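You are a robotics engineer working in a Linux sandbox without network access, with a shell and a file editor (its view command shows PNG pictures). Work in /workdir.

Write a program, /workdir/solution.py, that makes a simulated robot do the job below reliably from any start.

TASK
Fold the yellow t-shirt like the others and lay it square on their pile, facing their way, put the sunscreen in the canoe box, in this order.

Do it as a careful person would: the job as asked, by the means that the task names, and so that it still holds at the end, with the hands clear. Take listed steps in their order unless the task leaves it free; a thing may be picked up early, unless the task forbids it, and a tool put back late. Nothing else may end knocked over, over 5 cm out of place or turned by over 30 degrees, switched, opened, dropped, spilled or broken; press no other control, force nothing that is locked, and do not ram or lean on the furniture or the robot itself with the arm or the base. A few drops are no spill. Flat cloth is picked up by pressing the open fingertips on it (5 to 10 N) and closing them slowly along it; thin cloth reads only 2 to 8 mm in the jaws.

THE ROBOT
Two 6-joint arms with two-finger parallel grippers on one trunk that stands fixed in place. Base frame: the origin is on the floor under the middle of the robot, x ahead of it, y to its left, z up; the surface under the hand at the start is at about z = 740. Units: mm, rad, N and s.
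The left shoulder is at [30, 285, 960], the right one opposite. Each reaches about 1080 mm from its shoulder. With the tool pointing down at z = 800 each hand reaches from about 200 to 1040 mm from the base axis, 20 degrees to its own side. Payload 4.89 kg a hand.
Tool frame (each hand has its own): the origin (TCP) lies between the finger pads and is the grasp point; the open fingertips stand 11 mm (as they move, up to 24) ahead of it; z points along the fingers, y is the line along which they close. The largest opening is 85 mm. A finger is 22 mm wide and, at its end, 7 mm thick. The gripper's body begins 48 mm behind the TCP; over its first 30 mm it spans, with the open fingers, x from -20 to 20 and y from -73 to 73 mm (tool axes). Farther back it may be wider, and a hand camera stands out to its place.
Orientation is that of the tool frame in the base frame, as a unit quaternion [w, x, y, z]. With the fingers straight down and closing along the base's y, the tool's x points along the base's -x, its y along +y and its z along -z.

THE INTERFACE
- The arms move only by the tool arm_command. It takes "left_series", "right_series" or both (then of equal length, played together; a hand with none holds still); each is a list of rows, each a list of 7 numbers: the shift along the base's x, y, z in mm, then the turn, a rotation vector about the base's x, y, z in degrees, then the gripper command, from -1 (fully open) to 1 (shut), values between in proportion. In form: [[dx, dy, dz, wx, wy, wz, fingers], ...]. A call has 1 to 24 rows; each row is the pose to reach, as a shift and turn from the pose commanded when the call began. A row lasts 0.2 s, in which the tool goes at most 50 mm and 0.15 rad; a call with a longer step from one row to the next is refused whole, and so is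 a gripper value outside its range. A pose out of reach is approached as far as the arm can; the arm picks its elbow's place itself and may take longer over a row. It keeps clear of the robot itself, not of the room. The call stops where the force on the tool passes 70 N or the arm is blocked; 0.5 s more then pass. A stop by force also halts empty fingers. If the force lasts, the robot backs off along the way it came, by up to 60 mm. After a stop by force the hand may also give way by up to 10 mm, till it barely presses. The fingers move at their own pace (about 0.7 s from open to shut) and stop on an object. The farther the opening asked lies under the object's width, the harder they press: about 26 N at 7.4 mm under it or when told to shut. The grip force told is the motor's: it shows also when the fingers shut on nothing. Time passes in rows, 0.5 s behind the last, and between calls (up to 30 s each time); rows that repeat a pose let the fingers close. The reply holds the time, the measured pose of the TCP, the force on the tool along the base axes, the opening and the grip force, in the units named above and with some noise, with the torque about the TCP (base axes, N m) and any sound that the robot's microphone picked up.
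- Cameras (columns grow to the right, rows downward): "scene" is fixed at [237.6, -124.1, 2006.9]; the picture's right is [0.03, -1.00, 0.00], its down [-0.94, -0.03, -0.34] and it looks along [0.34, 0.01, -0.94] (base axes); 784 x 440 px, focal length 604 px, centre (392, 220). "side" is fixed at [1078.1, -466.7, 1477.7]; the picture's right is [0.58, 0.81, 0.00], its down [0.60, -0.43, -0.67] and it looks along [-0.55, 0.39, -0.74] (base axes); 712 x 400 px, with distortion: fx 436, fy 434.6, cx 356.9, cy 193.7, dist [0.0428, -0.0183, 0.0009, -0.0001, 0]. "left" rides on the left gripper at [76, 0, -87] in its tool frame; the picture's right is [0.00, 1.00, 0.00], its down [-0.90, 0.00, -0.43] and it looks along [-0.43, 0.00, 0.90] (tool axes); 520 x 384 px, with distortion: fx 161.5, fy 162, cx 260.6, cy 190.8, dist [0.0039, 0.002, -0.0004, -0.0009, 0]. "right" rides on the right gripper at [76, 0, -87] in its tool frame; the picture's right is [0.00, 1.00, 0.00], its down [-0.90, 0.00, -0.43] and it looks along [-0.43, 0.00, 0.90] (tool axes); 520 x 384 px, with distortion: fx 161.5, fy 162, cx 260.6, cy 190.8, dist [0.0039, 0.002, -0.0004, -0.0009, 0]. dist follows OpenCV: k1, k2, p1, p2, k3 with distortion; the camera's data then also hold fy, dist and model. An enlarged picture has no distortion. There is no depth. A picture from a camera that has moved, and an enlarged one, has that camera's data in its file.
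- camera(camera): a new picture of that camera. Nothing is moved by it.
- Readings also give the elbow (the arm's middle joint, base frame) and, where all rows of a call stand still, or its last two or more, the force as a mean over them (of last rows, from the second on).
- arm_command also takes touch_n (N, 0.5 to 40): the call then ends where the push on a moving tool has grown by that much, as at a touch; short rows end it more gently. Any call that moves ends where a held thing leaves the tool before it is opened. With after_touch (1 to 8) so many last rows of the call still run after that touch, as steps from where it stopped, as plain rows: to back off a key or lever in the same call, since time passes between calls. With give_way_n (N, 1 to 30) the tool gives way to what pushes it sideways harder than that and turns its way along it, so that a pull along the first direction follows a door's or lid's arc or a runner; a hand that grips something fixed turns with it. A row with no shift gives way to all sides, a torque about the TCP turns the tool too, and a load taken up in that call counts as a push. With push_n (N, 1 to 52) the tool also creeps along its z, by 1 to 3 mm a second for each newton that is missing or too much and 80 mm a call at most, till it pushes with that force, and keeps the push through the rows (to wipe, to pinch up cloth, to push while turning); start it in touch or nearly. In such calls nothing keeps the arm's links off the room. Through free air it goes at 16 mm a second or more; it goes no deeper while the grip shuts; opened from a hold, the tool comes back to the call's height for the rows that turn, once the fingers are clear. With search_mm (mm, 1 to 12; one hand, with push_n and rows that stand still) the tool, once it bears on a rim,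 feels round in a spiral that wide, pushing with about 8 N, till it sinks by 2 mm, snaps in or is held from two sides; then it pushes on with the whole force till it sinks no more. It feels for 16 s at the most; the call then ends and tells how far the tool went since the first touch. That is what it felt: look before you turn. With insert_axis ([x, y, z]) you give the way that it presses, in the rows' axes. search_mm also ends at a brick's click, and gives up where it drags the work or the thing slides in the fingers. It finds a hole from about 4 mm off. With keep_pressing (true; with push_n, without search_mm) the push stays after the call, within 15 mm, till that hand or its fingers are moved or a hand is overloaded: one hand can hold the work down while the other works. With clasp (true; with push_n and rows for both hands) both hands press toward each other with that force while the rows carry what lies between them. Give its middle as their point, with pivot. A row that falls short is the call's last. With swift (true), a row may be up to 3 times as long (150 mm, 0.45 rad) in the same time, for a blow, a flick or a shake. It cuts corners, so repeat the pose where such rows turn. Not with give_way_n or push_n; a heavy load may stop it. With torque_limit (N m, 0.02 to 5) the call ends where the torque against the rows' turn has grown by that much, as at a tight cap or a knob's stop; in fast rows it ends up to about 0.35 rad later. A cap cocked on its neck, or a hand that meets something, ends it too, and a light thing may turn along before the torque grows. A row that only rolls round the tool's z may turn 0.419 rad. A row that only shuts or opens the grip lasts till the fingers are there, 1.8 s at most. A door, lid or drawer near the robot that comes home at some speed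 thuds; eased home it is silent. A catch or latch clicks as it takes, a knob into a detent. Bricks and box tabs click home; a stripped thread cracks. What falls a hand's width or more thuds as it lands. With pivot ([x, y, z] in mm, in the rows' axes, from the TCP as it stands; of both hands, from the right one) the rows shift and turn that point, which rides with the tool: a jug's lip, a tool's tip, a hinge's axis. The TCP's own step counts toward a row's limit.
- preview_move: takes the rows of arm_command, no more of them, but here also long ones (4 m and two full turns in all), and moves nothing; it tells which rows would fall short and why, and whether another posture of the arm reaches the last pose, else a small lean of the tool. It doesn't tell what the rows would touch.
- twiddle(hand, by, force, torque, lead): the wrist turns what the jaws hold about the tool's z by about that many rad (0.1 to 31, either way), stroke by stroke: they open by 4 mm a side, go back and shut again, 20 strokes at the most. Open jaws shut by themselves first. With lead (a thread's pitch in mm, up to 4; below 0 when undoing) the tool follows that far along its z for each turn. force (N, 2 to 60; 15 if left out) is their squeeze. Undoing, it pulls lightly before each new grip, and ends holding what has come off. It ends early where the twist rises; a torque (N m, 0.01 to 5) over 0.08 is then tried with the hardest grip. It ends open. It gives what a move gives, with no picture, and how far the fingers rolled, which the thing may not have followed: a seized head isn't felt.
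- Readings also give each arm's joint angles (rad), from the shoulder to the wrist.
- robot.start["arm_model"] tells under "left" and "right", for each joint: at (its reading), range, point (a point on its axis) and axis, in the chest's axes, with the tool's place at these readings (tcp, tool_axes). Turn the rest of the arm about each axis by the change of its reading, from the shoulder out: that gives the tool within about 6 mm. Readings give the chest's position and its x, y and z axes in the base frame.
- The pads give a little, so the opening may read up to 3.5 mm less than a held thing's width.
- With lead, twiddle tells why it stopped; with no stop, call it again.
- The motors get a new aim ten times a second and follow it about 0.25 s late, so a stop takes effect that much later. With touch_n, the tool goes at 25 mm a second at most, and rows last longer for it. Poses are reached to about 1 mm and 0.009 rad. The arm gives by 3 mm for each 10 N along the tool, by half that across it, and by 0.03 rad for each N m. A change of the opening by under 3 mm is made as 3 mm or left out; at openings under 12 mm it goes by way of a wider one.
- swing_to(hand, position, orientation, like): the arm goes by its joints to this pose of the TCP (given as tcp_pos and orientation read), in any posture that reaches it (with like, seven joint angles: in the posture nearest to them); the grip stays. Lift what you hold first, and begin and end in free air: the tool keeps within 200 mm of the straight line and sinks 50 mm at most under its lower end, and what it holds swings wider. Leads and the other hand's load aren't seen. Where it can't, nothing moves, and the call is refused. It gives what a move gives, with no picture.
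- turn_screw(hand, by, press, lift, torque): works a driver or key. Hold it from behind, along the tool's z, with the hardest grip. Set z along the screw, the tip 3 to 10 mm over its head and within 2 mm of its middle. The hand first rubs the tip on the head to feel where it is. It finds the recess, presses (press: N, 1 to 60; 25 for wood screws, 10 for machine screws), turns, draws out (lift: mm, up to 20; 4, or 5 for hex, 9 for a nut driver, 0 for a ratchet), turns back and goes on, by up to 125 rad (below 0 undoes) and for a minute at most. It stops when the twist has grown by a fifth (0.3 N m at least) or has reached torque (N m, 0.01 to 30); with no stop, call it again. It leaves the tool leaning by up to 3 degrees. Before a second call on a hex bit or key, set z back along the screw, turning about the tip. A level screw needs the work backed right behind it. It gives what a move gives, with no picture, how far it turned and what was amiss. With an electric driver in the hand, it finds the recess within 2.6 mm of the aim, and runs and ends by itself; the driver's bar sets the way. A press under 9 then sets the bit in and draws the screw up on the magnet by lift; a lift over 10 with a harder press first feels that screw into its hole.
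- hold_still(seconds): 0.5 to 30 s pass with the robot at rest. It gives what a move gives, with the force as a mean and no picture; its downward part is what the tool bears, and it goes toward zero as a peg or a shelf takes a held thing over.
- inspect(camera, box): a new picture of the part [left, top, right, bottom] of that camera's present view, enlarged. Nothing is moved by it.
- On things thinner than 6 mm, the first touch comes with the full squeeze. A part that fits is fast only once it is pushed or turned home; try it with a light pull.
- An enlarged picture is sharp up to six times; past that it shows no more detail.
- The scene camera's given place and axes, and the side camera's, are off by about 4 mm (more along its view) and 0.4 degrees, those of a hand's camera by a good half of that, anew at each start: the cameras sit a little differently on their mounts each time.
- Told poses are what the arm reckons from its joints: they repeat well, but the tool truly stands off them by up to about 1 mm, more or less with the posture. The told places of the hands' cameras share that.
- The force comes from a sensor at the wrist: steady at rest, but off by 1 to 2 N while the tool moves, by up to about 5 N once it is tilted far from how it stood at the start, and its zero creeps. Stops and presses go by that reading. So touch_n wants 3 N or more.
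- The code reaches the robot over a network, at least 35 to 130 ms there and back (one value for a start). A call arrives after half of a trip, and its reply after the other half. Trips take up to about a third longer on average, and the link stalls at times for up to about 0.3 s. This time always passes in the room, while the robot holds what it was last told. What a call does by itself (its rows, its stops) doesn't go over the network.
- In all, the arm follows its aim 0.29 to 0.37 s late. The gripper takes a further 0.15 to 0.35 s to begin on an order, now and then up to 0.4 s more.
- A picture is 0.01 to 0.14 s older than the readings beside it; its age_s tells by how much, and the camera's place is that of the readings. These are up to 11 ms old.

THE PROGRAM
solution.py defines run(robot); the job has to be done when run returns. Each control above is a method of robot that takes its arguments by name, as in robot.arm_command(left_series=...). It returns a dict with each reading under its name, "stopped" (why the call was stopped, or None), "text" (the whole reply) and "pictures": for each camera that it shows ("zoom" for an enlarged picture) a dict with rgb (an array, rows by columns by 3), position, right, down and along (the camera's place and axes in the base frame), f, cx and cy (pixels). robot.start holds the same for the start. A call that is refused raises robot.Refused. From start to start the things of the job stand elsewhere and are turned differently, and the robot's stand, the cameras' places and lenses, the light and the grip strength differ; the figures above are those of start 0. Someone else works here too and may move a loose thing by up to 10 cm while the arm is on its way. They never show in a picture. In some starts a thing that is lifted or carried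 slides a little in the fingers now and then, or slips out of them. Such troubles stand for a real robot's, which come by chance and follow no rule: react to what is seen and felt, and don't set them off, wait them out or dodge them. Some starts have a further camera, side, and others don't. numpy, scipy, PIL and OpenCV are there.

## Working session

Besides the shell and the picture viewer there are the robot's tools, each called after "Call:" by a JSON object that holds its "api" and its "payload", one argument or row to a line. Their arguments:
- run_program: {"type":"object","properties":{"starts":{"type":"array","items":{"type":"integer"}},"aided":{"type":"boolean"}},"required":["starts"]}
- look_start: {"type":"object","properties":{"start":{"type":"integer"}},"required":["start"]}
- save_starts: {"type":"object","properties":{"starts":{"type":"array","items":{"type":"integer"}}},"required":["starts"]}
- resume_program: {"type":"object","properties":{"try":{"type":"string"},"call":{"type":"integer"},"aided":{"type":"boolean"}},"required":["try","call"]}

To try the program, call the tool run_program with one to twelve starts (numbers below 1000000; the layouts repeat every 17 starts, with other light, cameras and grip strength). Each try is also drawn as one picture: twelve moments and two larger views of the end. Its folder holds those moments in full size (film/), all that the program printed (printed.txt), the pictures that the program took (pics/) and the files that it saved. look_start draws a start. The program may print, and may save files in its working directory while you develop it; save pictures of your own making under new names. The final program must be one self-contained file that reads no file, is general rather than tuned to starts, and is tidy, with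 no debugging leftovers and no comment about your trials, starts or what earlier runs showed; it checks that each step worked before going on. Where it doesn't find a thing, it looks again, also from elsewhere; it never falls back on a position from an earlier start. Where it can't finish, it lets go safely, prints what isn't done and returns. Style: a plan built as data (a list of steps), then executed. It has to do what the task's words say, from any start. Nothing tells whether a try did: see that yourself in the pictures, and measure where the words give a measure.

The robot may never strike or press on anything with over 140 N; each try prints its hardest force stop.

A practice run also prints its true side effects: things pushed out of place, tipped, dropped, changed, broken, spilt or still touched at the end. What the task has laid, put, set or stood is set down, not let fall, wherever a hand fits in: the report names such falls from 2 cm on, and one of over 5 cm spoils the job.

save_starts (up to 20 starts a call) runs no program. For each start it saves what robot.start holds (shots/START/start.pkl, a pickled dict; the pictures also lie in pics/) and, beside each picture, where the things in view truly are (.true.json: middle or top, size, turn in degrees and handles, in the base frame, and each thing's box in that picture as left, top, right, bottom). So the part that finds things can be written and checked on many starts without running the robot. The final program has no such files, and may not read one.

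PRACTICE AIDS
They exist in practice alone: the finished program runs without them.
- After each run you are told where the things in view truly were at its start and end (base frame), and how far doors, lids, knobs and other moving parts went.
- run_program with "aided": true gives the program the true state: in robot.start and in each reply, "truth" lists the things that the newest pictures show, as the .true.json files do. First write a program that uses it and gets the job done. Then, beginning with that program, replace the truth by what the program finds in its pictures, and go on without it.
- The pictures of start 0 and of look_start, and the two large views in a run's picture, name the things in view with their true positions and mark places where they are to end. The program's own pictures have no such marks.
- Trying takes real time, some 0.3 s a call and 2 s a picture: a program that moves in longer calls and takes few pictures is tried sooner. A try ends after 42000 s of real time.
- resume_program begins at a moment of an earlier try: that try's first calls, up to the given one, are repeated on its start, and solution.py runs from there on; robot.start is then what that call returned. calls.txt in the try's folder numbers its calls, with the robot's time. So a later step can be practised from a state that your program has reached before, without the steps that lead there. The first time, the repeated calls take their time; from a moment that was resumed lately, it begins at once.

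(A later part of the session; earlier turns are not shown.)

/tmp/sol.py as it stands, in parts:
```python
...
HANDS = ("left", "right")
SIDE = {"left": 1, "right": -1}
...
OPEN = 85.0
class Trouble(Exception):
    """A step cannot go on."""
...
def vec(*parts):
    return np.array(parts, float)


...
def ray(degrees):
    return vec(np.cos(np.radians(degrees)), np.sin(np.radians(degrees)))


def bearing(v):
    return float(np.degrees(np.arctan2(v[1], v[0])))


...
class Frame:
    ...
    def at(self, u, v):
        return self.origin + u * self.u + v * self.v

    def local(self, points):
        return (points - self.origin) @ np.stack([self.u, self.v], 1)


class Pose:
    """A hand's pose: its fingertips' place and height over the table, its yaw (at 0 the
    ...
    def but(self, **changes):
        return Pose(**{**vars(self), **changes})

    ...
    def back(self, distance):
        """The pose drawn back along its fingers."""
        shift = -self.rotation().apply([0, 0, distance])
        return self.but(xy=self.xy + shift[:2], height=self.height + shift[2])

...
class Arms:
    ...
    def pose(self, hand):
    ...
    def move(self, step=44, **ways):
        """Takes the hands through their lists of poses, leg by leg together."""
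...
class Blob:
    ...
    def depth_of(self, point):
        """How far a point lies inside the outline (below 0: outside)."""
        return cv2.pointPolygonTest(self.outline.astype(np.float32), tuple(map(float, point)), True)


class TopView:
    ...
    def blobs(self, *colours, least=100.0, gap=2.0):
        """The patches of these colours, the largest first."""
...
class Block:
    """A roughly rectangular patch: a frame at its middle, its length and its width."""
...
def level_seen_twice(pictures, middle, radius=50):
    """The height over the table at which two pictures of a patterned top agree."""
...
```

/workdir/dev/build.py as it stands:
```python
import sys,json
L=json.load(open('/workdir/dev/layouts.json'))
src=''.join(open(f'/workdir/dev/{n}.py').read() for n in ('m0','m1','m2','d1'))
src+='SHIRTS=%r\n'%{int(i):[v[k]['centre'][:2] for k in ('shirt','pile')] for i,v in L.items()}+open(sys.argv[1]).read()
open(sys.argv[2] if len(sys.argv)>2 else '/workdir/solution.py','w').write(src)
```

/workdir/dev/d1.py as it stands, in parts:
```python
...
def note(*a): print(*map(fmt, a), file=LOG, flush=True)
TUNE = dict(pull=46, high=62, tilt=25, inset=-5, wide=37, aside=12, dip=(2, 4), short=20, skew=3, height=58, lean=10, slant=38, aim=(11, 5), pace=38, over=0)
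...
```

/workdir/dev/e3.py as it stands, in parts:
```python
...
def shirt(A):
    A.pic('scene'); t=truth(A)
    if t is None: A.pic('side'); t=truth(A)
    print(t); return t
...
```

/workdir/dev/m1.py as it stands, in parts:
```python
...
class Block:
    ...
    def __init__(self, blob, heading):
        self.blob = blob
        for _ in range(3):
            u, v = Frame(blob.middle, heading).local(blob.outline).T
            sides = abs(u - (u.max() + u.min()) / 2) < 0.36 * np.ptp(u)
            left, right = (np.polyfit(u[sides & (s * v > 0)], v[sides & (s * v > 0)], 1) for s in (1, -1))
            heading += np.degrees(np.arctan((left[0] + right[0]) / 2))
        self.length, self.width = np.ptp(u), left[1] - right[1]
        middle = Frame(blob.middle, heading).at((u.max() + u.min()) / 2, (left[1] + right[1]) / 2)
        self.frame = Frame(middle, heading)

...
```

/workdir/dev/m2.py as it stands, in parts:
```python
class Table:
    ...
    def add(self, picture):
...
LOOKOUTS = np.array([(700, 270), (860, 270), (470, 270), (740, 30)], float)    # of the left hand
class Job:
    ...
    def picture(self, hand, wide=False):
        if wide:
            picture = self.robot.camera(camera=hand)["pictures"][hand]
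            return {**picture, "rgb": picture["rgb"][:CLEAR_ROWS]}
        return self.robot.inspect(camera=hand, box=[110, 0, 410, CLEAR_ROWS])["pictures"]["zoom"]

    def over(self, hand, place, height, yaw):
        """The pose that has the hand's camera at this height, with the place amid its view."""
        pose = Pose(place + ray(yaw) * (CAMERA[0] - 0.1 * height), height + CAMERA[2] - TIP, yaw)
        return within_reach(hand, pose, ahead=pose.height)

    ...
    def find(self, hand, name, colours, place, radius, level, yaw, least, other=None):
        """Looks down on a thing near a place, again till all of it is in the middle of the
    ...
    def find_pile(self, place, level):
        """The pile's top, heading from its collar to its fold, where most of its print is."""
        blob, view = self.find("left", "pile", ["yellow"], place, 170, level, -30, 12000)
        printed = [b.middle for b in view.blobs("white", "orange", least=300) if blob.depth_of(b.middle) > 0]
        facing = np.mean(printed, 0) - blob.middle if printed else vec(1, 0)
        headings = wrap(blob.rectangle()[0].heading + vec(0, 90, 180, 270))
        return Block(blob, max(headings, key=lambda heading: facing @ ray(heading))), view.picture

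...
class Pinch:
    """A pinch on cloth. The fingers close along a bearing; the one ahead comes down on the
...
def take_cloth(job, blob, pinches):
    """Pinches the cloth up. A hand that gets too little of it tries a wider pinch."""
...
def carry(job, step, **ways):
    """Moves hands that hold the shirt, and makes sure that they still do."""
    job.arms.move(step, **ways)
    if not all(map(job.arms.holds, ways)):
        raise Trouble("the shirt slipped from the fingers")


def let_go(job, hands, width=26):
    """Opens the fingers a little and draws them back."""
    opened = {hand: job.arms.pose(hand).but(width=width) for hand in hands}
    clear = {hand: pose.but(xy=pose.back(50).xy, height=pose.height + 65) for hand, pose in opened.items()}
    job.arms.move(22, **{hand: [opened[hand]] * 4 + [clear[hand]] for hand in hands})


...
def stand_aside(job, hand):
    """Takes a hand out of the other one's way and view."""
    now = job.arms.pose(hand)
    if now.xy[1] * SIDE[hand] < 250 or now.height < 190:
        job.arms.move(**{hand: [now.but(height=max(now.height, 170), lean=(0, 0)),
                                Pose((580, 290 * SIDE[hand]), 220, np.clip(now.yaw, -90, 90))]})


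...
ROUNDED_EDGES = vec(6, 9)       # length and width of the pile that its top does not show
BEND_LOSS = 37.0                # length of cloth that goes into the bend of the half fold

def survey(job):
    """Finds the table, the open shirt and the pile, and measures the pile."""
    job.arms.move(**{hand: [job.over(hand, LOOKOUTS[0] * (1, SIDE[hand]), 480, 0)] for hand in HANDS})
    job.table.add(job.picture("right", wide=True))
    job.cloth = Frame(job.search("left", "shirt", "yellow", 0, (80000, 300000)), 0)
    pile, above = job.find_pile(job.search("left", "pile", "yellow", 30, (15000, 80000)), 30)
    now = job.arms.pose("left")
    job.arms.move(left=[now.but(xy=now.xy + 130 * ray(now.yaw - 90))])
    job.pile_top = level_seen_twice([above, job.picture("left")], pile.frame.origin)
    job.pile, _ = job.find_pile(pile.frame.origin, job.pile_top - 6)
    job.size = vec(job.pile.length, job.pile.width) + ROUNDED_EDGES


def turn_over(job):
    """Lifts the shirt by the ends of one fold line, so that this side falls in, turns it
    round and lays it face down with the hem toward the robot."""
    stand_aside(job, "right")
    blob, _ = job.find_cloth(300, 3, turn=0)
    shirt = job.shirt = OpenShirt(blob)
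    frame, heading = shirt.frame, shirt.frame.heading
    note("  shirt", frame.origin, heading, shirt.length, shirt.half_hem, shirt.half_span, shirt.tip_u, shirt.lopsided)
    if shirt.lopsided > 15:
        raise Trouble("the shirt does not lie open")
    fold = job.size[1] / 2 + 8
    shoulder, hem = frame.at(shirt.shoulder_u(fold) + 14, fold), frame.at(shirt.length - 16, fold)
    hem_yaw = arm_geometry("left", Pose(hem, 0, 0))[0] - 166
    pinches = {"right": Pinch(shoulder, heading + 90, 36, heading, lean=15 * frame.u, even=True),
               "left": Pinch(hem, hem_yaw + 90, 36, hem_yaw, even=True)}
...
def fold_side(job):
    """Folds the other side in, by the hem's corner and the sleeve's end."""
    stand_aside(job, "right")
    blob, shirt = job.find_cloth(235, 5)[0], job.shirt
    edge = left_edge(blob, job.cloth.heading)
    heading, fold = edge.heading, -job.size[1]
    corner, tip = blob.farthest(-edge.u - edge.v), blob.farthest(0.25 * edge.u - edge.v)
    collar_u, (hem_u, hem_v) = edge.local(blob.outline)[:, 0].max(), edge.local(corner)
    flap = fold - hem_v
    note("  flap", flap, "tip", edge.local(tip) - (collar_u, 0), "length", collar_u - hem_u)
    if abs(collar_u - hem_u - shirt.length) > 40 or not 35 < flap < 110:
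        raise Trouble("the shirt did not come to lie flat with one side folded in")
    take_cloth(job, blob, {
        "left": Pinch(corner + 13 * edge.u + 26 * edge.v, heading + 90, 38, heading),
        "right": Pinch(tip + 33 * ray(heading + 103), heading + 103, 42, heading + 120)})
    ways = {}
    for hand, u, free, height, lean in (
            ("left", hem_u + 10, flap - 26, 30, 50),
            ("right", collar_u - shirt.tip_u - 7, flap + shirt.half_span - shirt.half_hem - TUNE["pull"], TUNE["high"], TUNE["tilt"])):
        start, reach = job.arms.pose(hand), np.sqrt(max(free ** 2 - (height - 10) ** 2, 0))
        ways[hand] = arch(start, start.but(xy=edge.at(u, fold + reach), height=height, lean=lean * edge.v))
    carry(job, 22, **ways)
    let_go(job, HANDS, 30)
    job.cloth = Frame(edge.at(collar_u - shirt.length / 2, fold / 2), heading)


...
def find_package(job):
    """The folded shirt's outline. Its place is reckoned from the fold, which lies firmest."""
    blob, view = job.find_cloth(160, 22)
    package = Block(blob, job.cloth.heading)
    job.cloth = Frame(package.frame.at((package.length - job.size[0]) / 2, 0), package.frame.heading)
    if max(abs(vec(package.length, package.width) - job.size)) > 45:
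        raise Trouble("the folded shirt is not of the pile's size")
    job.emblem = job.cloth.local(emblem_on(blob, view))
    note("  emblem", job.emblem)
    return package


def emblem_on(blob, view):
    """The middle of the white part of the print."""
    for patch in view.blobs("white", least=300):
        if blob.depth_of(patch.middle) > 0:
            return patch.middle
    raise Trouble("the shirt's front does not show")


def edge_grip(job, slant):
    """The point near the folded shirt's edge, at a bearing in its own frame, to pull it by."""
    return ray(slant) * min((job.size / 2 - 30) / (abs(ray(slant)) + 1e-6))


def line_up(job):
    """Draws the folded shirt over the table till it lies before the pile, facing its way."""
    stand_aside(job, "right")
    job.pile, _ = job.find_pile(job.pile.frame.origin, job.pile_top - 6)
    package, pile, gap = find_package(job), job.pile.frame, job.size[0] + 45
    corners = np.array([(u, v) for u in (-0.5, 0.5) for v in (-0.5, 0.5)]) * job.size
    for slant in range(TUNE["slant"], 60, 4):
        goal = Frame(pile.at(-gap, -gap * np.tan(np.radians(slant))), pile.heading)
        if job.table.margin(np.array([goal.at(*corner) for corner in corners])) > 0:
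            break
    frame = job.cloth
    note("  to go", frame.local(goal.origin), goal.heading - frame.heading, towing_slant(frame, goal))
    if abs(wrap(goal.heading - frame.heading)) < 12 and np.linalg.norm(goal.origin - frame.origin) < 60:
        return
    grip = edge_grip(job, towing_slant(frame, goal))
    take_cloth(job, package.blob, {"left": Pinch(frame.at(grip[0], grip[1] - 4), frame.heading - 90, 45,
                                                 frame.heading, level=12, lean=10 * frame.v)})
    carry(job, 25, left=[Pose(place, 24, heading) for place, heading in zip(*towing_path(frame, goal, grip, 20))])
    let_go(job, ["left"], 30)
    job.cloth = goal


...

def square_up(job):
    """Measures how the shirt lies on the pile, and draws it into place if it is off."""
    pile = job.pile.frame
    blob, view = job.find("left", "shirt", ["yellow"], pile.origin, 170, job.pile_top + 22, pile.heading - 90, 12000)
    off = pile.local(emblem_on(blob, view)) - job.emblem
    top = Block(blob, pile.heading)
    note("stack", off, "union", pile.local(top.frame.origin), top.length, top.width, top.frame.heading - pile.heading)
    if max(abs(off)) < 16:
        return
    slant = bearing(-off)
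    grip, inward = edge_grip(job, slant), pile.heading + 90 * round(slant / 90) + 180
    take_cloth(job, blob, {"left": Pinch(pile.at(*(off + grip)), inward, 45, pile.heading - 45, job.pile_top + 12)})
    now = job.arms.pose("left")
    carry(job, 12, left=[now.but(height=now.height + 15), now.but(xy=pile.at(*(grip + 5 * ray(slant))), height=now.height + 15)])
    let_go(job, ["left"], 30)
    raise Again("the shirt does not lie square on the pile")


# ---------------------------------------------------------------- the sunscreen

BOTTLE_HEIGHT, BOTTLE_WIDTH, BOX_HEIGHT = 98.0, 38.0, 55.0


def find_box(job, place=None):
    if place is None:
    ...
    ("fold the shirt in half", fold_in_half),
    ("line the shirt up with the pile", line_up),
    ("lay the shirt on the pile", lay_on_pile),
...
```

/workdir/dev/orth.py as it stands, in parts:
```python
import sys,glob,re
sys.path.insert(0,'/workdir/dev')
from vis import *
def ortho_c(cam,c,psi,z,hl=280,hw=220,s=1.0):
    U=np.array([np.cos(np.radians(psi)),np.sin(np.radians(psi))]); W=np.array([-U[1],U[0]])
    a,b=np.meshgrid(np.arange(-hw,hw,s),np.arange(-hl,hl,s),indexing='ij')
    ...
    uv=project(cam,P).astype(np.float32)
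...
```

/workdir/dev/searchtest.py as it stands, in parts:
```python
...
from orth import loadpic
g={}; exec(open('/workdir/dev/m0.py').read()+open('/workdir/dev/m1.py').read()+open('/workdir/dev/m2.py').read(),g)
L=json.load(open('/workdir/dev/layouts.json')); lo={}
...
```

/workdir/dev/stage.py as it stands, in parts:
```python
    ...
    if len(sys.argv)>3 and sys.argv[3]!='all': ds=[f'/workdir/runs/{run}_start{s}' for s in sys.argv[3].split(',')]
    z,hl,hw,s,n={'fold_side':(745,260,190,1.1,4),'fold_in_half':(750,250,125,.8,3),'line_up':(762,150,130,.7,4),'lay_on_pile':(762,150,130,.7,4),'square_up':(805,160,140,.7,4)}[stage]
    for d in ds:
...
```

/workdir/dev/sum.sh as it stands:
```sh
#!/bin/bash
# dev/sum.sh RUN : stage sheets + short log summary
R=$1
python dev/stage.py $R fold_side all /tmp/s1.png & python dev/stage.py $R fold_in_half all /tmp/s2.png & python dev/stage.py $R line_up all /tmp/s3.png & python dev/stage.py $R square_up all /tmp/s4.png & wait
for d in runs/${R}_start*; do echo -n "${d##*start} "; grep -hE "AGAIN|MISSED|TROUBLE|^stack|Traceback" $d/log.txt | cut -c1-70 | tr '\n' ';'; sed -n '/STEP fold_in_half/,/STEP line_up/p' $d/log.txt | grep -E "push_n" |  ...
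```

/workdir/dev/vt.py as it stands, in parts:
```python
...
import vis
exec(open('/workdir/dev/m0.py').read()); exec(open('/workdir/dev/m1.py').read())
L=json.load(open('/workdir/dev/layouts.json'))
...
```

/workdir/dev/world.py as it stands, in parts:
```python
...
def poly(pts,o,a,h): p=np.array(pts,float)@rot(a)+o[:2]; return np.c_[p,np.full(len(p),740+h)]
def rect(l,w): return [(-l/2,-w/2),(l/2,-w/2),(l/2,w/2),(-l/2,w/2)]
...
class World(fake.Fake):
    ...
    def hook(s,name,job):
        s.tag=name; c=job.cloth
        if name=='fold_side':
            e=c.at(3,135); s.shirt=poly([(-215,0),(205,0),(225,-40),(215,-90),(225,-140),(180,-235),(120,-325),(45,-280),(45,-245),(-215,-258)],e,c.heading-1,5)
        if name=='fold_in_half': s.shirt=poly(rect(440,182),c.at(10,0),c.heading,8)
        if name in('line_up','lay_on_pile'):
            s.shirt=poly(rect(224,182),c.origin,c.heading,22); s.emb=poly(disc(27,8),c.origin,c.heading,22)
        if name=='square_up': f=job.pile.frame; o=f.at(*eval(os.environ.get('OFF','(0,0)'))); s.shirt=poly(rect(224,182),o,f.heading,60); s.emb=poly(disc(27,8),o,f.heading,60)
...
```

```bash
cd /workdir; cp dev/m2.py dev/m2_017.py; python - <<'EOF'
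import re
p='/workdir/dev/m2.py'; s=open(p).read()
def rep(a,b):
    global s
    assert s.count(a)==1,(s.count(a),a); s=s.replace(a,b)
rep('''    job.arms.move(**{hand: [job.over(hand, LOOKOUTS[0] * (1, SIDE[hand]), 480, 0)] for hand in HANDS})
    job.table.add(job.picture("right", wide=True))
''','''    job.arms.move(left=[job.over("left", LOOKOUTS[0], 480, 0)], right=[job.over("right", vec(620, -220), 480, 90)])
    job.table.add(job.picture("right", wide=True))
''')
rep('''    job.pile_top = level_seen_twice([above, job.picture("left")], pile.frame.origin)
    job.pile, _ = job.find_pile(pile.frame.origin, job.pile_top - 6)
    job.size = vec(job.pile.length, job.pile.width) + ROUNDED_EDGES
''','''    job.pile_top = level_seen_twice([above.picture, job.picture("left")], pile.frame.origin)
    job.pile, view = job.find_pile(pile.frame.origin, job.pile_top - 6)
    job.size = vec(job.pile.length, job.pile.width) + ROUNDED_EDGES
    job.emblem = emblem_on(job.pile.blob, view, job.pile.frame)
    note("  pile emblem", job.emblem)
''')
rep('''key=lambda heading: facing @ ray(heading))), view.picture''','''key=lambda heading: facing @ ray(heading))), view''')
rep('''flap + shirt.half_span - shirt.half_hem - TUNE["pull"]''','''shirt.half_span - job.size[1] / 2 - TUNE["pull"]''')
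rep('''    job.emblem = job.cloth.local(emblem_on(blob, view))
    note("  emblem", job.emblem)
    return package


def emblem_on(blob, view):
    """The middle of the white part of the print."""
    for patch in view.blobs("white", least=300):
        if blob.depth_of(patch.middle) > 0:
            return patch.middle
    raise Trouble("the shirt's front does not show")
''','''    emblem = emblem_on(blob, view, job.cloth)
    job.emblem = job.emblem if emblem is None else emblem
    note("  emblem", emblem)
    return package


def emblem_on(blob, view, frame):
    """The place in a frame of the white part of a shirt's print, or None if it is covered."""
    for patch in view.blobs("white", least=1500):
        if blob.depth_of(patch.middle) > 0:
            note("  white", patch.area)
            return frame.local(patch.middle)
    return None


def smooth_down(job):
    """Strokes toward the collar if a shoulder has fallen back over the front."""
    stand_aside(job, "right")
    for height in TUNE["brush"]:
        package, frame, half = find_package(job), job.cloth, job.size[0] / 2
        u, v = frame.local(package.blob.outline).T
        note("  shoulders", *[half - u[abs(v - 52 * side) < 18].min() for side in (1, -1)])
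        fallen = [side for side in (1, -1) if u[abs(v - 52 * side) < 18].min() > 22 - half]
        if not fallen:
            return
        job.arms.move(left=[Pose(frame.at(half - 25, 35 * np.mean(fallen)), 110, frame.heading, OPEN)])
        start = job.arms.pose("left").but(height=height)
        end = start.but(xy=start.xy - (job.size[0] - 15) * frame.u)
        job.arms.move(22, left=[start, end, end.but(height=110)])
''')
rep('''    stand_aside(job, "right")
    job.pile, _ = job.find_pile(job.pile.frame.origin, job.pile_top - 6)
    package, pile, gap = find_package(job), job.pile.frame, job.size[0] + 45
''','''    job.pile, _ = job.find_pile(job.pile.frame.origin, job.pile_top - 6)
    package, pile, gap = find_package(job), job.pile.frame, job.size[0] + 45
''')
a=s.index('def square_up'); b=s.index('# ---------------------------------------------------------------- the sunscreen')
s=s[:a]+'''def square_up(job):
    """Measures how the shirt lies on the pile, and draws it into place if it is off."""
    pile = job.pile.frame
    for allowed in (16, 18, 20, LAST_ALLOWANCE):
        blob, view = job.find("left", "shirt", ["yellow"], pile.origin, 170, job.pile_top + 22, pile.heading - 90, 12000)
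        emblem = emblem_on(blob, view, pile)
        if emblem is None:
            raise Trouble("the shirt's front does not show")
        off = emblem - job.emblem
        top = Block(blob, pile.heading)
        note("stack", off, "union", pile.local(top.frame.origin), top.length, top.width, top.frame.heading - pile.heading)
        if max(abs(off)) < allowed:
            return
        if allowed == LAST_ALLOWANCE:
            raise Trouble("the shirt does not lie square on the pile")
        slant = bearing(-off)
        grip, inward = edge_grip(job, slant), pile.heading + 90 * round(slant / 90) + 180
        take_cloth(job, blob, {"left": Pinch(pile.at(*(off + grip)), inward, 45, pile.heading - 45, job.pile_top + 12)})
        lifted = job.arms.pose("left").back(15)
        carry(job, 12, left=[lifted, lifted.but(xy=pile.at(*(grip + 5 * ray(slant))))])
        let_go(job, ["left"], 30)


'''+s[b:]
rep('''BEND_LOSS = 37.0 ''','''LAST_ALLOWANCE = 25.0           # how far the shirt may lie off the pile's middle in the end
BEND_LOSS = 37.0 ''')
rep('''    ("line the shirt up with the pile", line_up),''','''    ("smooth the shoulders down", smooth_down),
    ("line the shirt up with the pile", line_up),''')
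open(p,'w').write(s)
p='/workdir/dev/d1.py'; s=open(p).read()
s=re.sub(r'TUNE = dict\(.*','TUNE = dict(pull=42, high=62, tilt=25, inset=-5, wide=37, aside=18, dip=(2, 6), short=20, skew=3, height=58, lean=10, slant=38, aim=(11, 5), pace=38, over=25, brush=(24, 18, 12))',s)
open(p,'w').write(s)
p='/workdir/dev/world.py'; s=open(p).read()
rep("if name in('line_up','lay_on_pile'):","if name=='smooth_down': s.shirt=poly([(-112,91),(112,91),(112,-91),(-70,-91),(-70,0),(-112,0)] if os.environ.get('FLIP') else rect(224,182),c.origin,c.heading,22)\n        if name in('line_up','lay_on_pile'):")
open(p,'w').write(s)
EOF
cat > dev/b5.py <<'EOF'
F=dict(aside=12,dip=(2,4)); A=dict(aside=21)
VARIANTS={0:{},3:{},4:{},12:{},15:{},10:{},2:{**F},7:{**F},11:{**F,'brush':(16,10,10)},8:{**F,'brush':(16,10,10)},1:{**A},13:{**A}}
EOF
python dev/build.py dev/b5.py /tmp/sol.py; FLIP=1 OFF="(0,20)" timeout 560 python dev/world.py /tmp/sol.py "[0,10,4]"; grep -E "white|emblem|shoulders|table" /tmp/log.txt
```

```text
The shirt lies folded on the pile, and the sunscreen is in the canoe box.
0
   t=190
   {}
   from [420. 233.] to [504. 241.] grip [ 83. -57.] n9 head -19..17 gap 51
   from [504. 241.] to [730. 515.] grip [77. 60.] n10 head 10..13 gap 0
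The shirt lies folded on the pile, and the sunscreen is in the canoe box.
10
   t=192
   {('turn_over', 'gap'): (22.0, 'e1e2/w0w1'), ('fold_in_half', 'gap'): (19.41, 'w0w1/w1w2')}
   from [421. 292.] to [370. 529.] grip [-53.  63.] n13 head -28..-27 gap 51
   from [370. 529.] to [720. 588.] grip [77. 60.] n10 head -30..-27 gap 0
The shirt lies folded on the pile, and the sunscreen is in the canoe box.
4
   t=191
   {('fold_in_half', 'gap'): (21.65, 'w0w1/w1w2')}
   from [421. 286.] to [375. 428.] grip [-35.  63.] n8 head -25..-13 gap 51
   from [375. 428.] to [698. 575.] grip [77. 60.] n10 head -15..-12 gap 0
  white 2351.9
  pile emblem [16.1, -0.2]
pile top 40.0 size [225.6, 185.8] table [190.5, -498.5] [951.0, 797.5]
  emblem None
  shoulders 260.4 239.0
  white 2255.0
  emblem [8.0, 0.0]
  white 2257.9
  emblem [8.0, 0.0]
  white 2229.5
  white 2229.5
  white 2229.5
  white 2229.5
```

```bash
cd /workdir; python - <<'EOF'
p='/workdir/dev/m1.py'; s=open(p).read()
a='''            sides = abs(u - (u.max() + u.min()) / 2) < 0.36 * np.ptp(u)
            left, right = (np.polyfit(u[sides & (s * v > 0)], v[sides & (s * v > 0)], 1) for s in (1, -1))
'''
b='''            amid = abs(u - (u.max() + u.min()) / 2) < 0.36 * np.ptp(u)
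            sides = [amid & (abs(v - np.median(v[amid & (s * v > 0)])) < 15) for s in (1, -1)]
            left, right = (np.polyfit(u[side], v[side], 1) for side in sides)
'''
assert a in s; open(p,'w').write(s.replace(a,b))
EOF
python dev/build.py dev/b5.py /tmp/sol.py; FLIP=1 timeout 560 python dev/world.py /tmp/sol.py "[6,10]"; grep -E "white|emblem|shoulders|table|block" /tmp/log.txt
```

```text
The shirt lies folded on the pile, and the sunscreen is in the canoe box.
6
   t=184
   {}
   from [439. 289.] to [523. 440.] grip [12. 63.] n9 head -18..-13 gap 51
   from [523. 440.] to [858. 558.] grip [77. 60.] n10 head -20..-17 gap 0
The shirt lies folded on the pile, and the sunscreen is in the canoe box.
10
   t=181
   {('turn_over', 'gap'): (22.0, 'e1e2/w0w1'), ('fold_in_half', 'gap'): (19.41, 'w0w1/w1w2')}
   from [403. 292.] to [370. 529.] grip [-43.  63.] n13 head -28..-14 gap 51
   from [370. 529.] to [720. 588.] grip [77. 60.] n10 head -30..-27 gap 0
  block [708.3, 588.8] -28.0 222.6 179.3
  block [707.9, 589.0] -28.0 219.6 176.9
  white 2352.1
  pile emblem [16.1, 0.0]
pile top 40.0 size [225.6, 185.9] table [190.5, -494.0] [948.8, 797.5]
  block [552.5, 257.4] -13.0 441.8 181.9
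  block [402.2, 292.5] -13.7 227.3 182.3
  emblem None
  shoulders 227.2 184.0
  block [402.1, 292.4] -13.8 227.5 182.0
  emblem None
  shoulders 227.2 184.0
  block [402.1, 292.4] -13.6 227.2 182.0
  emblem None
  shoulders 226.9 183.9
  block [708.0, 589.0] -28.0 219.7 176.9
  block [402.9, 292.2] -13.6 225.6 182.9
  white 2258.6
  emblem [8.0, 0.0]
  block [708.0, 589.0] -28.0 219.7 176.9
  block [369.8, 529.5] -28.0 225.6 182.9
  white 2257.0
  emblem [8.0, 0.0]
  white 2232.0
  block [708.0, 589.1] -28.0 224.0 181.9
```

```bash
cd /workdir; python dev/build.py dev/b5.py
```

```text
(no output)
```

Call:
{"api": "run_program", "payload": {
  "starts": [170,171,172,173,174,177,178,180,181,182,183,185]
}}

```text
start 170: the program ran to its end; ended at 155 s after 80 calls; force stops 0; side effects: none; picture: runs/018_start170/film.png
truly, at the start (base frame, mm): yellow t-shirt middle [712.0, 75.0, 742.0], its own corners (two of the hem, then the upper outer ends) [[932.0, -106.0, 742.0], [954.0, 226.0, 742.0], [614.0, 335.0, 743.0], [581.0, -169.0, 743.0]], the middle of its top edge [509.0, 89.0, 742.0], 100% lying open; sunscreen middle [809.0, -384.0, 789.0], turned 96.0 degrees; camp box top [642.0, -328.0, 744.0], turned 67.0 degrees; canoe box middle [642.0, -328.0, 767.0], turned 67.0 degrees
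truly, at the end (base frame, mm): yellow t-shirt middle [742.0, 493.0, 793.0], its own corners (two of the hem, then the upper outer ends) [[658.0, 442.0, 792.0], [661.0, 509.0, 788.0], [699.0, 445.0, 803.0], [759.0, 410.0, 784.0]], the middle of its top edge [628.0, 459.0, 783.0], 29% lying open; sunscreen middle [809.0, -384.0, 789.0], turned 96.0 degrees; camp box top [642.0, -328.0, 744.0], turned 67.0 degrees; canoe box middle [642.0, -328.0, 767.0], turned 67.0 degrees; folded yellow t-shirt middle [720.0, 508.0, 771.0], turned 103.0 degrees; folded yellow t-shirt middle [721.0, 499.0, 750.0], turned 100.0 degrees
Could not square it up with the pile: the shirt's front does not show.
Not done: square it up with the pile; put the sunscreen in the canoe box.

start 171: the program ran to its end; ended at 168 s after 82 calls; force stops 0; side effects: none; picture: runs/018_start171/film.png
truly, at the start (base frame, mm): yellow t-shirt middle [757.0, 36.0, 742.0], its own corners (two of the hem, then the upper outer ends) [[993.0, -125.0, 742.0], [984.0, 208.0, 742.0], [636.0, 285.0, 743.0], [649.0, -219.0, 743.0]], the middle of its top edge [554.0, 31.0, 742.0], 100% lying open; sunscreen middle [861.0, -320.0, 789.0], turned 175.0 degrees; camp box top [640.0, -336.0, 744.0], turned 116.0 degrees; canoe box middle [640.0, -336.0, 767.0], turned 116.0 degrees
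truly, at the end (base frame, mm): yellow t-shirt middle [842.0, 471.0, 794.0], its own corners (two of the hem, then the upper outer ends) [[764.0, 421.0, 791.0], [753.0, 485.0, 789.0], [811.0, 418.0, 811.0], [836.0, 412.0, 790.0]], the middle of its top edge [726.0, 451.0, 783.0], 28% lying open; sunscreen middle [861.0, -320.0, 789.0], turned 175.0 degrees; camp box top [640.0, -336.0, 744.0], turned 116.0 degrees; canoe box middle [640.0, -336.0, 767.0], turned 116.0 degrees; folded yellow t-shirt middle [827.0, 484.0, 771.0], turned 98.0 degrees; folded yellow t-shirt middle [827.0, 475.0, 750.0], turned 96.0 degrees
Could not square it up with the pile: the shirt's front does not show.
Not done: square it up with the pile; put the sunscreen in the canoe box.

start 172: the program ran to its end; ended at 248 s after 130 calls; force stops 0; side effects: none; picture: runs/018_start172/film.png
truly, at the start (base frame, mm): yellow t-shirt middle [623.0, 131.0, 742.0], its own corners (two of the hem, then the upper outer ends) [[851.0, -40.0, 742.0], [858.0, 293.0, 742.0], [513.0, 386.0, 743.0], [503.0, -119.0, 743.0]], the middle of its top edge [420.0, 135.0, 742.0], 100% lying open; sunscreen middle [871.0, -297.0, 789.0], turned -50.0 degrees; camp box top [648.0, -282.0, 744.0], turned 84.0 degrees; canoe box middle [648.0, -282.0, 767.0], turned 84.0 degrees
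truly, at the end (base frame, mm): yellow t-shirt middle [752.0, 564.0, 794.0], its own corners (two of the hem, then the upper outer ends) [[697.0, 502.0, 789.0], [700.0, 589.0, 788.0], [730.0, 520.0, 800.0], [709.0, 522.0, 793.0]], the middle of its top edge [630.0, 534.0, 783.0], 31% lying open; sunscreen middle [647.0, -281.0, 793.0], turned -50.0 degrees; camp box top [648.0, -282.0, 744.0], turned 84.0 degrees; canoe box middle [648.0, -282.0, 767.0], turned 84.0 degrees; folded yellow t-shirt middle [732.0, 560.0, 771.0], turned 109.0 degrees; folded yellow t-shirt middle [734.0, 554.0, 750.0], turned 106.0 degrees
The shirt lies folded on the pile, and the sunscreen is in the canoe box.

start 173: the program ran to its end; ended at 183 s after 97 calls; force stops 0; side effects: none; picture: runs/018_start173/film.png
truly, at the start (base frame, mm): yellow t-shirt middle [680.0, 74.0, 742.0], its own corners (two of the hem, then the upper outer ends) [[928.0, -66.0, 742.0], [892.0, 265.0, 742.0], [539.0, 313.0, 743.0], [593.0, -189.0, 743.0]], the middle of its top edge [478.0, 52.0, 742.0], 100% lying open; sunscreen middle [845.0, -298.0, 789.0], turned -3.0 degrees; camp box top [583.0, -265.0, 744.0], turned 168.0 degrees; canoe box middle [583.0, -265.0, 767.0], turned 168.0 degrees; folded yellow t-shirt middle [666.0, 519.0, 771.0], turned 98.0 degrees
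truly, at the end (base frame, mm): yellow t-shirt middle [677.0, 518.0, 794.0], its own corners (two of the hem, then the upper outer ends) [[590.0, 474.0, 790.0], [587.0, 533.0, 789.0], [644.0, 472.0, 802.0], [718.0, 507.0, 793.0]], the middle of its top edge [558.0, 495.0, 784.0], 28% lying open; sunscreen middle [584.0, -266.0, 793.0], turned -3.0 degrees; camp box top [583.0, -265.0, 744.0], turned 168.0 degrees; canoe box middle [583.0, -265.0, 767.0], turned 168.0 degrees; folded yellow t-shirt middle [666.0, 520.0, 771.0], turned 98.0 degrees; folded yellow t-shirt middle [666.0, 511.0, 750.0], turned 95.0 degrees
The shirt lies folded on the pile, and the sunscreen is in the canoe box.

start 174: the program ran to its end; ended at 199 s after 98 calls; force stops 0; side effects: none; picture: runs/018_start174/film.png
truly, at the start (base frame, mm): yellow t-shirt middle [677.0, 131.0, 742.0], its own corners (two of the hem, then the upper outer ends) [[900.0, -46.0, 742.0], [916.0, 286.0, 742.0], [575.0, 389.0, 743.0], [550.0, -115.0, 743.0]], the middle of its top edge [474.0, 141.0, 742.0], 100% lying open; sunscreen middle [798.0, -317.0, 789.0], turned -120.0 degrees; camp box top [640.0, -203.0, 744.0], turned 79.0 degrees; canoe box middle [640.0, -203.0, 767.0], turned 79.0 degrees
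truly, at the end (base frame, mm): yellow t-shirt middle [692.0, 575.0, 793.0], its own corners (two of the hem, then the upper outer ends) [[601.0, 554.0, 791.0], [631.0, 618.0, 794.0], [633.0, 545.0, 799.0], [663.0, 563.0, 786.0]], the middle of its top edge [583.0, 608.0, 783.0], 29% lying open; sunscreen middle [634.0, -203.0, 793.0], turned -120.0 degrees; camp box top [640.0, -203.0, 744.0], turned 79.0 degrees; canoe box middle [640.0, -203.0, 767.0], turned 79.0 degrees; folded yellow t-shirt middle [686.0, 573.0, 771.0], turned 77.0 degrees; folded yellow t-shirt middle [687.0, 572.0, 750.0], turned 75.0 degrees
The shirt lies folded on the pile, and the sunscreen is in the canoe box.

start 177: the program ran to its end; ended at 256 s after 132 calls; force stops 0; side effects: none; picture: runs/018_start177/film.png
truly, at the start (base frame, mm): yellow t-shirt middle [711.0, 76.0, 742.0], its own corners (two of the hem, then the upper outer ends) [[942.0, -91.0, 742.0], [943.0, 242.0, 742.0], [597.0, 328.0, 743.0], [596.0, -176.0, 743.0]], the middle of its top edge [508.0, 76.0, 742.0], 100% lying open; sunscreen middle [862.0, -310.0, 789.0], turned 86.0 degrees; camp box top [722.0, -338.0, 744.0], turned 57.0 degrees; folded yellow t-shirt middle [749.0, 481.0, 771.0], turned 89.0 degrees; canoe box middle [722.0, -338.0, 767.0], turned 57.0 degrees; folded yellow t-shirt middle [751.0, 480.0, 750.0], turned 87.0 degrees
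truly, at the end (base frame, mm): yellow t-shirt middle [765.0, 464.0, 793.0], its own corners (two of the hem, then the upper outer ends) [[678.0, 418.0, 790.0], [695.0, 508.0, 794.0], [725.0, 418.0, 798.0], [753.0, 452.0, 790.0]], the middle of its top edge [651.0, 494.0, 783.0], 28% lying open; sunscreen middle [723.0, -335.0, 793.0], turned 86.0 degrees; camp box top [722.0, -338.0, 744.0], turned 57.0 degrees; canoe box middle [722.0, -338.0, 767.0], turned 57.0 degrees; folded yellow t-shirt middle [749.0, 481.0, 771.0], turned 89.0 degrees; folded yellow t-shirt middle [751.0, 480.0, 750.0], turned 87.0 degrees
The shirt lies folded on the pile, and the sunscreen is in the canoe box.

start 178: the program ran to its end; ended at 170 s after 87 calls; force stops 0; side effects: none; picture: runs/018_start178/film.png
truly, at the start (base frame, mm): yellow t-shirt middle [659.0, 127.0, 742.0], its own corners (two of the hem, then the upper outer ends) [[887.0, -45.0, 742.0], [894.0, 288.0, 742.0], [550.0, 382.0, 743.0], [539.0, -123.0, 743.0]], the middle of its top edge [456.0, 132.0, 742.0], 100% lying open; sunscreen middle [814.0, -218.0, 789.0], turned -75.0 degrees; camp box top [642.0, -264.0, 744.0], turned 53.0 degrees; canoe box middle [642.0, -264.0, 767.0], turned 53.0 degrees; folded yellow t-shirt middle [775.0, 550.0, 771.0], turned 96.0 degrees; folded yellow t-shirt middle [775.0, 543.0, 750.0], turned 93.0 degrees
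truly, at the end (base frame, mm): yellow t-shirt middle [770.0, 536.0, 793.0], its own corners (two of the hem, then the upper outer ends) [[729.0, 609.0, 792.0], [817.0, 610.0, 795.0], [740.0, 585.0, 803.0], [745.0, 584.0, 787.0]], the middle of its top edge [806.0, 628.0, 804.0], 27% lying open; sunscreen middle [814.0, -218.0, 789.0], turned -75.0 degrees; camp box top [642.0, -264.0, 744.0], turned 53.0 degrees; canoe box middle [642.0, -264.0, 767.0], turned 53.0 degrees; folded yellow t-shirt middle [781.0, 554.0, 771.0], turned 95.0 degrees; folded yellow t-shirt middle [775.0, 544.0, 750.0], turned 93.0 degrees
Could not square it up with the pile: the shirt's front does not show.
Not done: square it up with the pile; put the sunscreen in the canoe box.

start 180: the program ran to its end; ended at 190 s after 98 calls; force stops 0; side effects: none; picture: runs/018_start180/film.png
truly, at the start (base frame, mm): yellow t-shirt middle [701.0, 140.0, 742.0], its own corners (two of the hem, then the upper outer ends) [[927.0, -34.0, 742.0], [938.0, 299.0, 742.0], [595.0, 396.0, 743.0], [578.0, -108.0, 743.0]], the middle of its top edge [498.0, 147.0, 742.0], 100% lying open; sunscreen middle [830.0, -222.0, 789.0], turned 8.0 degrees; camp box top [686.0, -182.0, 744.0], turned 99.0 degrees; canoe box middle [686.0, -182.0, 767.0], turned 99.0 degrees; folded yellow t-shirt middle [708.0, 589.0, 771.0], turned 62.0 degrees; folded yellow t-shirt middle [710.0, 581.0, 750.0], turned 60.0 degrees
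truly, at the end (base frame, mm): yellow t-shirt middle [710.0, 585.0, 794.0], its own corners (two of the hem, then the upper outer ends) [[624.0, 599.0, 791.0], [664.0, 652.0, 788.0], [653.0, 577.0, 809.0], [668.0, 498.0, 795.0]], the middle of its top edge [602.0, 642.0, 781.0], 29% lying open; sunscreen middle [687.0, -183.0, 793.0], turned 8.0 degrees; camp box top [686.0, -182.0, 744.0], turned 99.0 degrees; canoe box middle [686.0, -182.0, 767.0], turned 99.0 degrees; folded yellow t-shirt middle [708.0, 589.0, 771.0], turned 62.0 degrees; folded yellow t-shirt middle [710.0, 581.0, 750.0], turned 60.0 degrees
The shirt lies folded on the pile, and the sunscreen is in the canoe box.

start 181: the program ran to its end; ended at 139 s after 64 calls; force stops 0; side effects: camp tee is still touched; picture: runs/018_start181/film.png
truly, at the start (base frame, mm): yellow t-shirt middle [682.0, 145.0, 742.0], its own corners (two of the hem, then the upper outer ends) [[913.0, -22.0, 742.0], [913.0, 311.0, 742.0], [567.0, 397.0, 743.0], [567.0, -107.0, 743.0]], the middle of its top edge [479.0, 145.0, 742.0], 100% lying open; sunscreen middle [885.0, -176.0, 789.0], turned 127.0 degrees; camp box top [643.0, -234.0, 744.0], turned 78.0 degrees; canoe box middle [643.0, -234.0, 767.0], turned 78.0 degrees
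truly, at the end (base frame, mm): yellow t-shirt middle [220.0, 331.0, 755.0], its own corners (two of the hem, then the upper outer ends) [[165.0, 329.0, 704.0], [179.0, 386.0, 742.0], [167.0, 297.0, 760.0], [189.0, 338.0, 747.0]], the middle of its top edge [172.0, 400.0, 758.0], 21% lying open; sunscreen middle [885.0, -176.0, 789.0], turned 127.0 degrees; camp box top [643.0, -234.0, 744.0], turned 78.0 degrees; canoe box middle [643.0, -234.0, 767.0], turned 78.0 degrees
Could not smooth the shoulders down: the left hand did not get through (it fell short).
Not done: smooth the shoulders down; line the shirt up with the pile; lay the shirt on the pile; square it up with the pile; put the sunscreen in the canoe box.

start 182: the program ran to its end; ended at 190 s after 98 calls; force stops 0; side effects: none; picture: runs/018_start182/film.png
truly, at the start (base frame, mm): yellow t-shirt middle [752.0, 120.0, 742.0], its own corners (two of the hem, then the upper outer ends) [[975.0, -58.0, 742.0], [992.0, 275.0, 742.0], [650.0, 378.0, 743.0], [625.0, -126.0, 743.0]], the middle of its top edge [549.0, 131.0, 742.0], 100% lying open; sunscreen middle [898.0, -146.0, 789.0], turned -101.0 degrees; camp box top [782.0, -200.0, 744.0], turned 93.0 degrees; canoe box middle [782.0, -200.0, 767.0], turned 93.0 degrees; folded yellow t-shirt middle [749.0, 552.0, 771.0], turned 81.0 degrees; folded yellow t-shirt middle [751.0, 554.0, 750.0], turned 78.0 degrees
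truly, at the end (base frame, mm): yellow t-shirt middle [766.0, 550.0, 793.0], its own corners (two of the hem, then the upper outer ends) [[674.0, 510.0, 791.0], [693.0, 602.0, 795.0], [723.0, 515.0, 800.0], [722.0, 570.0, 786.0]], the middle of its top edge [653.0, 567.0, 783.0], 30% lying open; sunscreen middle [785.0, -199.0, 793.0], turned -100.0 degrees; camp box top [782.0, -200.0, 744.0], turned 93.0 degrees; canoe box middle [782.0, -200.0, 767.0], turned 93.0 degrees; folded yellow t-shirt middle [750.0, 553.0, 771.0], turned 81.0 degrees; folded yellow t-shirt middle [751.0, 554.0, 750.0], turned 78.0 degrees
The shirt lies folded on the pile, and the sunscreen is in the canoe box.

start 183: the program ran to its end; ended at 194 s after 98 calls; force stops 0; side effects: none; picture: runs/018_start183/film.png
truly, at the start (base frame, mm): yellow t-shirt middle [721.0, 121.0, 742.0], its own corners (two of the hem, then the upper outer ends) [[961.0, -33.0, 742.0], [943.0, 299.0, 742.0], [593.0, 367.0, 743.0], [620.0, -137.0, 743.0]], the middle of its top edge [518.0, 110.0, 742.0], 100% lying open; sunscreen middle [915.0, -194.0, 789.0], turned 93.0 degrees; camp box top [713.0, -243.0, 744.0], turned 86.0 degrees; canoe box middle [713.0, -243.0, 767.0], turned 86.0 degrees; folded yellow t-shirt middle [775.0, 541.0, 771.0], turned 86.0 degrees; folded yellow t-shirt middle [777.0, 542.0, 750.0], turned 83.0 degrees
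truly, at the end (base frame, mm): yellow t-shirt middle [789.0, 537.0, 793.0], its own corners (two of the hem, then the upper outer ends) [[697.0, 500.0, 792.0], [712.0, 568.0, 788.0], [741.0, 489.0, 805.0], [757.0, 485.0, 790.0]], the middle of its top edge [671.0, 543.0, 783.0], 29% lying open; sunscreen middle [717.0, -243.0, 793.0], turned 94.0 degrees; camp box top [713.0, -243.0, 744.0], turned 86.0 degrees; canoe box middle [713.0, -243.0, 767.0], turned 86.0 degrees; folded yellow t-shirt middle [775.0, 541.0, 771.0], turned 86.0 degrees; folded yellow t-shirt middle [777.0, 542.0, 750.0], turned 83.0 degrees
The shirt lies folded on the pile, and the sunscreen is in the canoe box.

start 185: the program ran to its end; ended at 195 s after 97 calls; force stops 0; side effects: none; picture: runs/018_start185/film.png
truly, at the start (base frame, mm): yellow t-shirt middle [778.0, 130.0, 742.0], its own corners (two of the hem, then the upper outer ends) [[1003.0, -45.0, 742.0], [1015.0, 288.0, 742.0], [672.0, 387.0, 743.0], [654.0, -118.0, 743.0]], the middle of its top edge [575.0, 138.0, 742.0], 100% lying open; sunscreen middle [800.0, -82.0, 789.0], turned 87.0 degrees; camp box top [928.0, -329.0, 744.0], turned 95.0 degrees; canoe box middle [928.0, -329.0, 767.0], turned 95.0 degrees
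truly, at the end (base frame, mm): yellow t-shirt middle [751.0, 551.0, 792.0], its own corners (two of the hem, then the upper outer ends) [[679.0, 502.0, 790.0], [676.0, 569.0, 790.0], [706.0, 502.0, 809.0], [752.0, 478.0, 787.0]], the middle of its top edge [641.0, 526.0, 767.0], 28% lying open; sunscreen middle [926.0, -327.0, 793.0], turned 87.0 degrees; camp box top [928.0, -329.0, 744.0], turned 95.0 degrees; canoe box middle [928.0, -329.0, 767.0], turned 95.0 degrees; folded yellow t-shirt middle [761.0, 581.0, 771.0], turned 98.0 degrees; folded yellow t-shirt middle [743.0, 550.0, 750.0], turned 100.0 degrees
The shirt lies folded on the pile, and the sunscreen is in the canoe box.
```

```bash
cd /workdir; sed -i 's/stage.py $R line_up/stage.py $R smooth_down/' dev/sum.sh; sed -i "s/'line_up':(762,150,130,.7,4),/'line_up':(762,150,130,.7,4),'smooth_down':(762,150,130,.7,4),/" dev/stage.py; dev/sum.sh 018; for d in runs/018_start*; do echo -n "${d##*start} "; grep -hE "shoulders |white|emblem|pile top" $d/log.txt | cut -c1-90 | tr -s ' ' | tr '\n' ';'; echo; done
```

```text
170 TROUBLE the shirt's front does not show;w4.0 g44 w2.0 g44 
171 TROUBLE the shirt's front does not show;w5.9 g21 w5.9 g3 
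172 MISSED left;MISSED left;MISSED left;AGAIN the fingers did not get hold of the shirt;stack [-59.2, -47.3] union [-14.9, -16.2] 230.7 199.6 0.3;stack [-7.6, 6.4] union [4.5, 1.7] 247.7 198.4 2.4;w4.4 g40 w2.7 g40 
173 stack [-3.8, -3.6] union [-3.2, 0.5] 227.0 185.9 0.7;w5.3 g14 w3.0 g9 
174 stack [-5.3, 11.9] union [-4.5, 7.6] 224.8 191.3 -4.1;w5.1 g23 w5.7 g4 
177 MISSED left;MISSED left;MISSED left;AGAIN the fingers did not get hold of the shirt;stack [-19.2, -13.6] union [-8.6, -15.2] 237.3 200.9 2.5;stack [-2.5, 4.1] union [0.4, -8.2] 225.1 193.4 -3.9;w5.2 g6 w3.2 g6 
178 TROUBLE the shirt's front does not show;w4.8 g22 w4.5 g4 
180 stack [-2.8, 9.8] union [-5.3, 6.4] 227.5 185.6 -3.6;w3.6 g30 w5.1 g8 
181 TROUBLE the left hand did not get through (it fell short);w4.3 g23 w2.3 g8 
182 stack [-0.3, 3.6] union [8.5, 1.2] 234.2 197.6 1.7;w4.8 g6 w6.3 g7 
183 stack [5.1, 2.0] union [1.5, -0.2] 226.5 183.3 1.3;w5.9 g14 w3.1 g4 
185 stack [-6.1, -7.8] union [7.0, 4.1] 229.1 191.0 -4.6;w3.6 g44 w3.6 g13 
170  white 2037.1; pile emblem [16.4, -1.5];pile top 33.0 size [227.7, 188.0] table [251.2, -545.8] [998.2, 739.0]; white 1661.8; emblem [8.4, -2.3]; shoulders 222.5 226.1; white 1608.7; emblem [8.3, -2.0]; emblem None;
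171  white 2038.9; pile emblem [16.1, -1.6];pile top 36.0 size [227.6, 187.8] table [289.5, -597.5] [1043.2, 694.0]; white 1631.7; emblem [11.4, 3.2]; shoulders 229.2 226.0; white 1604.3; emblem [11.4, 3.3]; emblem None;
172  white 2022.7; pile emblem [16.3, -2.0];pile top 31.0 size [225.9, 186.4] table [190.5, -496.2] [948.8, 804.2]; emblem None; shoulders 187.0 171.6; emblem None; shoulders 235.7 252.0; emblem None; emblem None; emblem None; white 1950.3; white 1837.6;
173  white 2067.4; pile emblem [16.1, -1.9];pile top 36.0 size [226.5, 187.2] table [195.0, -536.8] [951.0, 757.0]; white 1902.6; emblem [12.7, 3.2]; shoulders 226.5 215.2; white 1849.5; emblem [12.7, 3.1]; white 1901.9; emblem [12.4, 3.3]; white 1977.0;
174  white 2000.1; pile emblem [16.7, -1.5];pile top 36.0 size [227.3, 188.0] table [195.0, -480.5] [957.8, 793.0]; white 1774.6; emblem [14.1, 2.1]; shoulders 224.7 231.8; white 1764.0; emblem [13.6, 1.7]; white 1811.0; emblem [11.2, 5.1]; white 1918.0;
177  white 1820.9; pile emblem [16.4, -1.8];pile top 33.0 size [226.2, 187.0] table [244.5, -552.5] [1000.5, 736.8]; emblem None; shoulders 205.3 180.4; emblem None; shoulders 218.8 243.8; emblem None; emblem None; emblem None; white 1886.1; white 1853.0;
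178  white 2048.9; pile emblem [16.0, -1.7];pile top 32.0 size [227.2, 187.7] table [190.5, -496.2] [948.8, 793.0]; emblem None; shoulders 200.6 176.9; emblem None; shoulders 214.6 222.4; emblem None; emblem None;
180  white 2042.8; pile emblem [16.5, -1.5];pile top 35.0 size [226.2, 187.4] table [181.5, -498.5] [948.8, 797.5]; white 1746.2; emblem [2.3, -7.2]; shoulders 227.6 225.7; white 1755.5; emblem [2.4, -7.4]; white 1919.7; emblem [2.3, -5.2]; white 1824.4;
181  white 2022.9; pile emblem [16.3, -1.4];pile top 30.0 size [227.0, 187.4] table [192.8, -500.8] [953.2, 795.2]; emblem None; shoulders 214.3 173.5; emblem None; shoulders 223.6 178.8;
182  white 2080.6; pile emblem [16.4, -1.8];pile top 34.0 size [228.9, 188.9] table [246.8, -496.2] [996.0, 797.5]; white 1766.9; emblem [18.8, -0.3]; shoulders 223.3 218.9; white 1719.9; emblem [18.3, -0.8]; white 1856.9; emblem [17.2, 4.0]; white 2038.7;
183  white 2044.0; pile emblem [15.9, -1.6];pile top 37.0 size [226.1, 187.1] table [282.8, -500.8] [1038.8, 795.2]; white 1939.1; emblem [6.0, -0.6]; shoulders 228.5 227.0; white 1927.1; emblem [5.8, -0.7]; white 1932.5; emblem [6.7, 2.6]; white 1956.4;
185  white 2025.7; pile emblem [16.1, -1.8];pile top 31.0 size [226.4, 186.9] table [291.8, -507.5] [1047.8, 793.0]; white 1672.6; emblem [5.4, 4.7]; shoulders 227.1 225.1; white 1679.8; emblem [5.6, 4.7]; emblem None; white 1745.5;
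```

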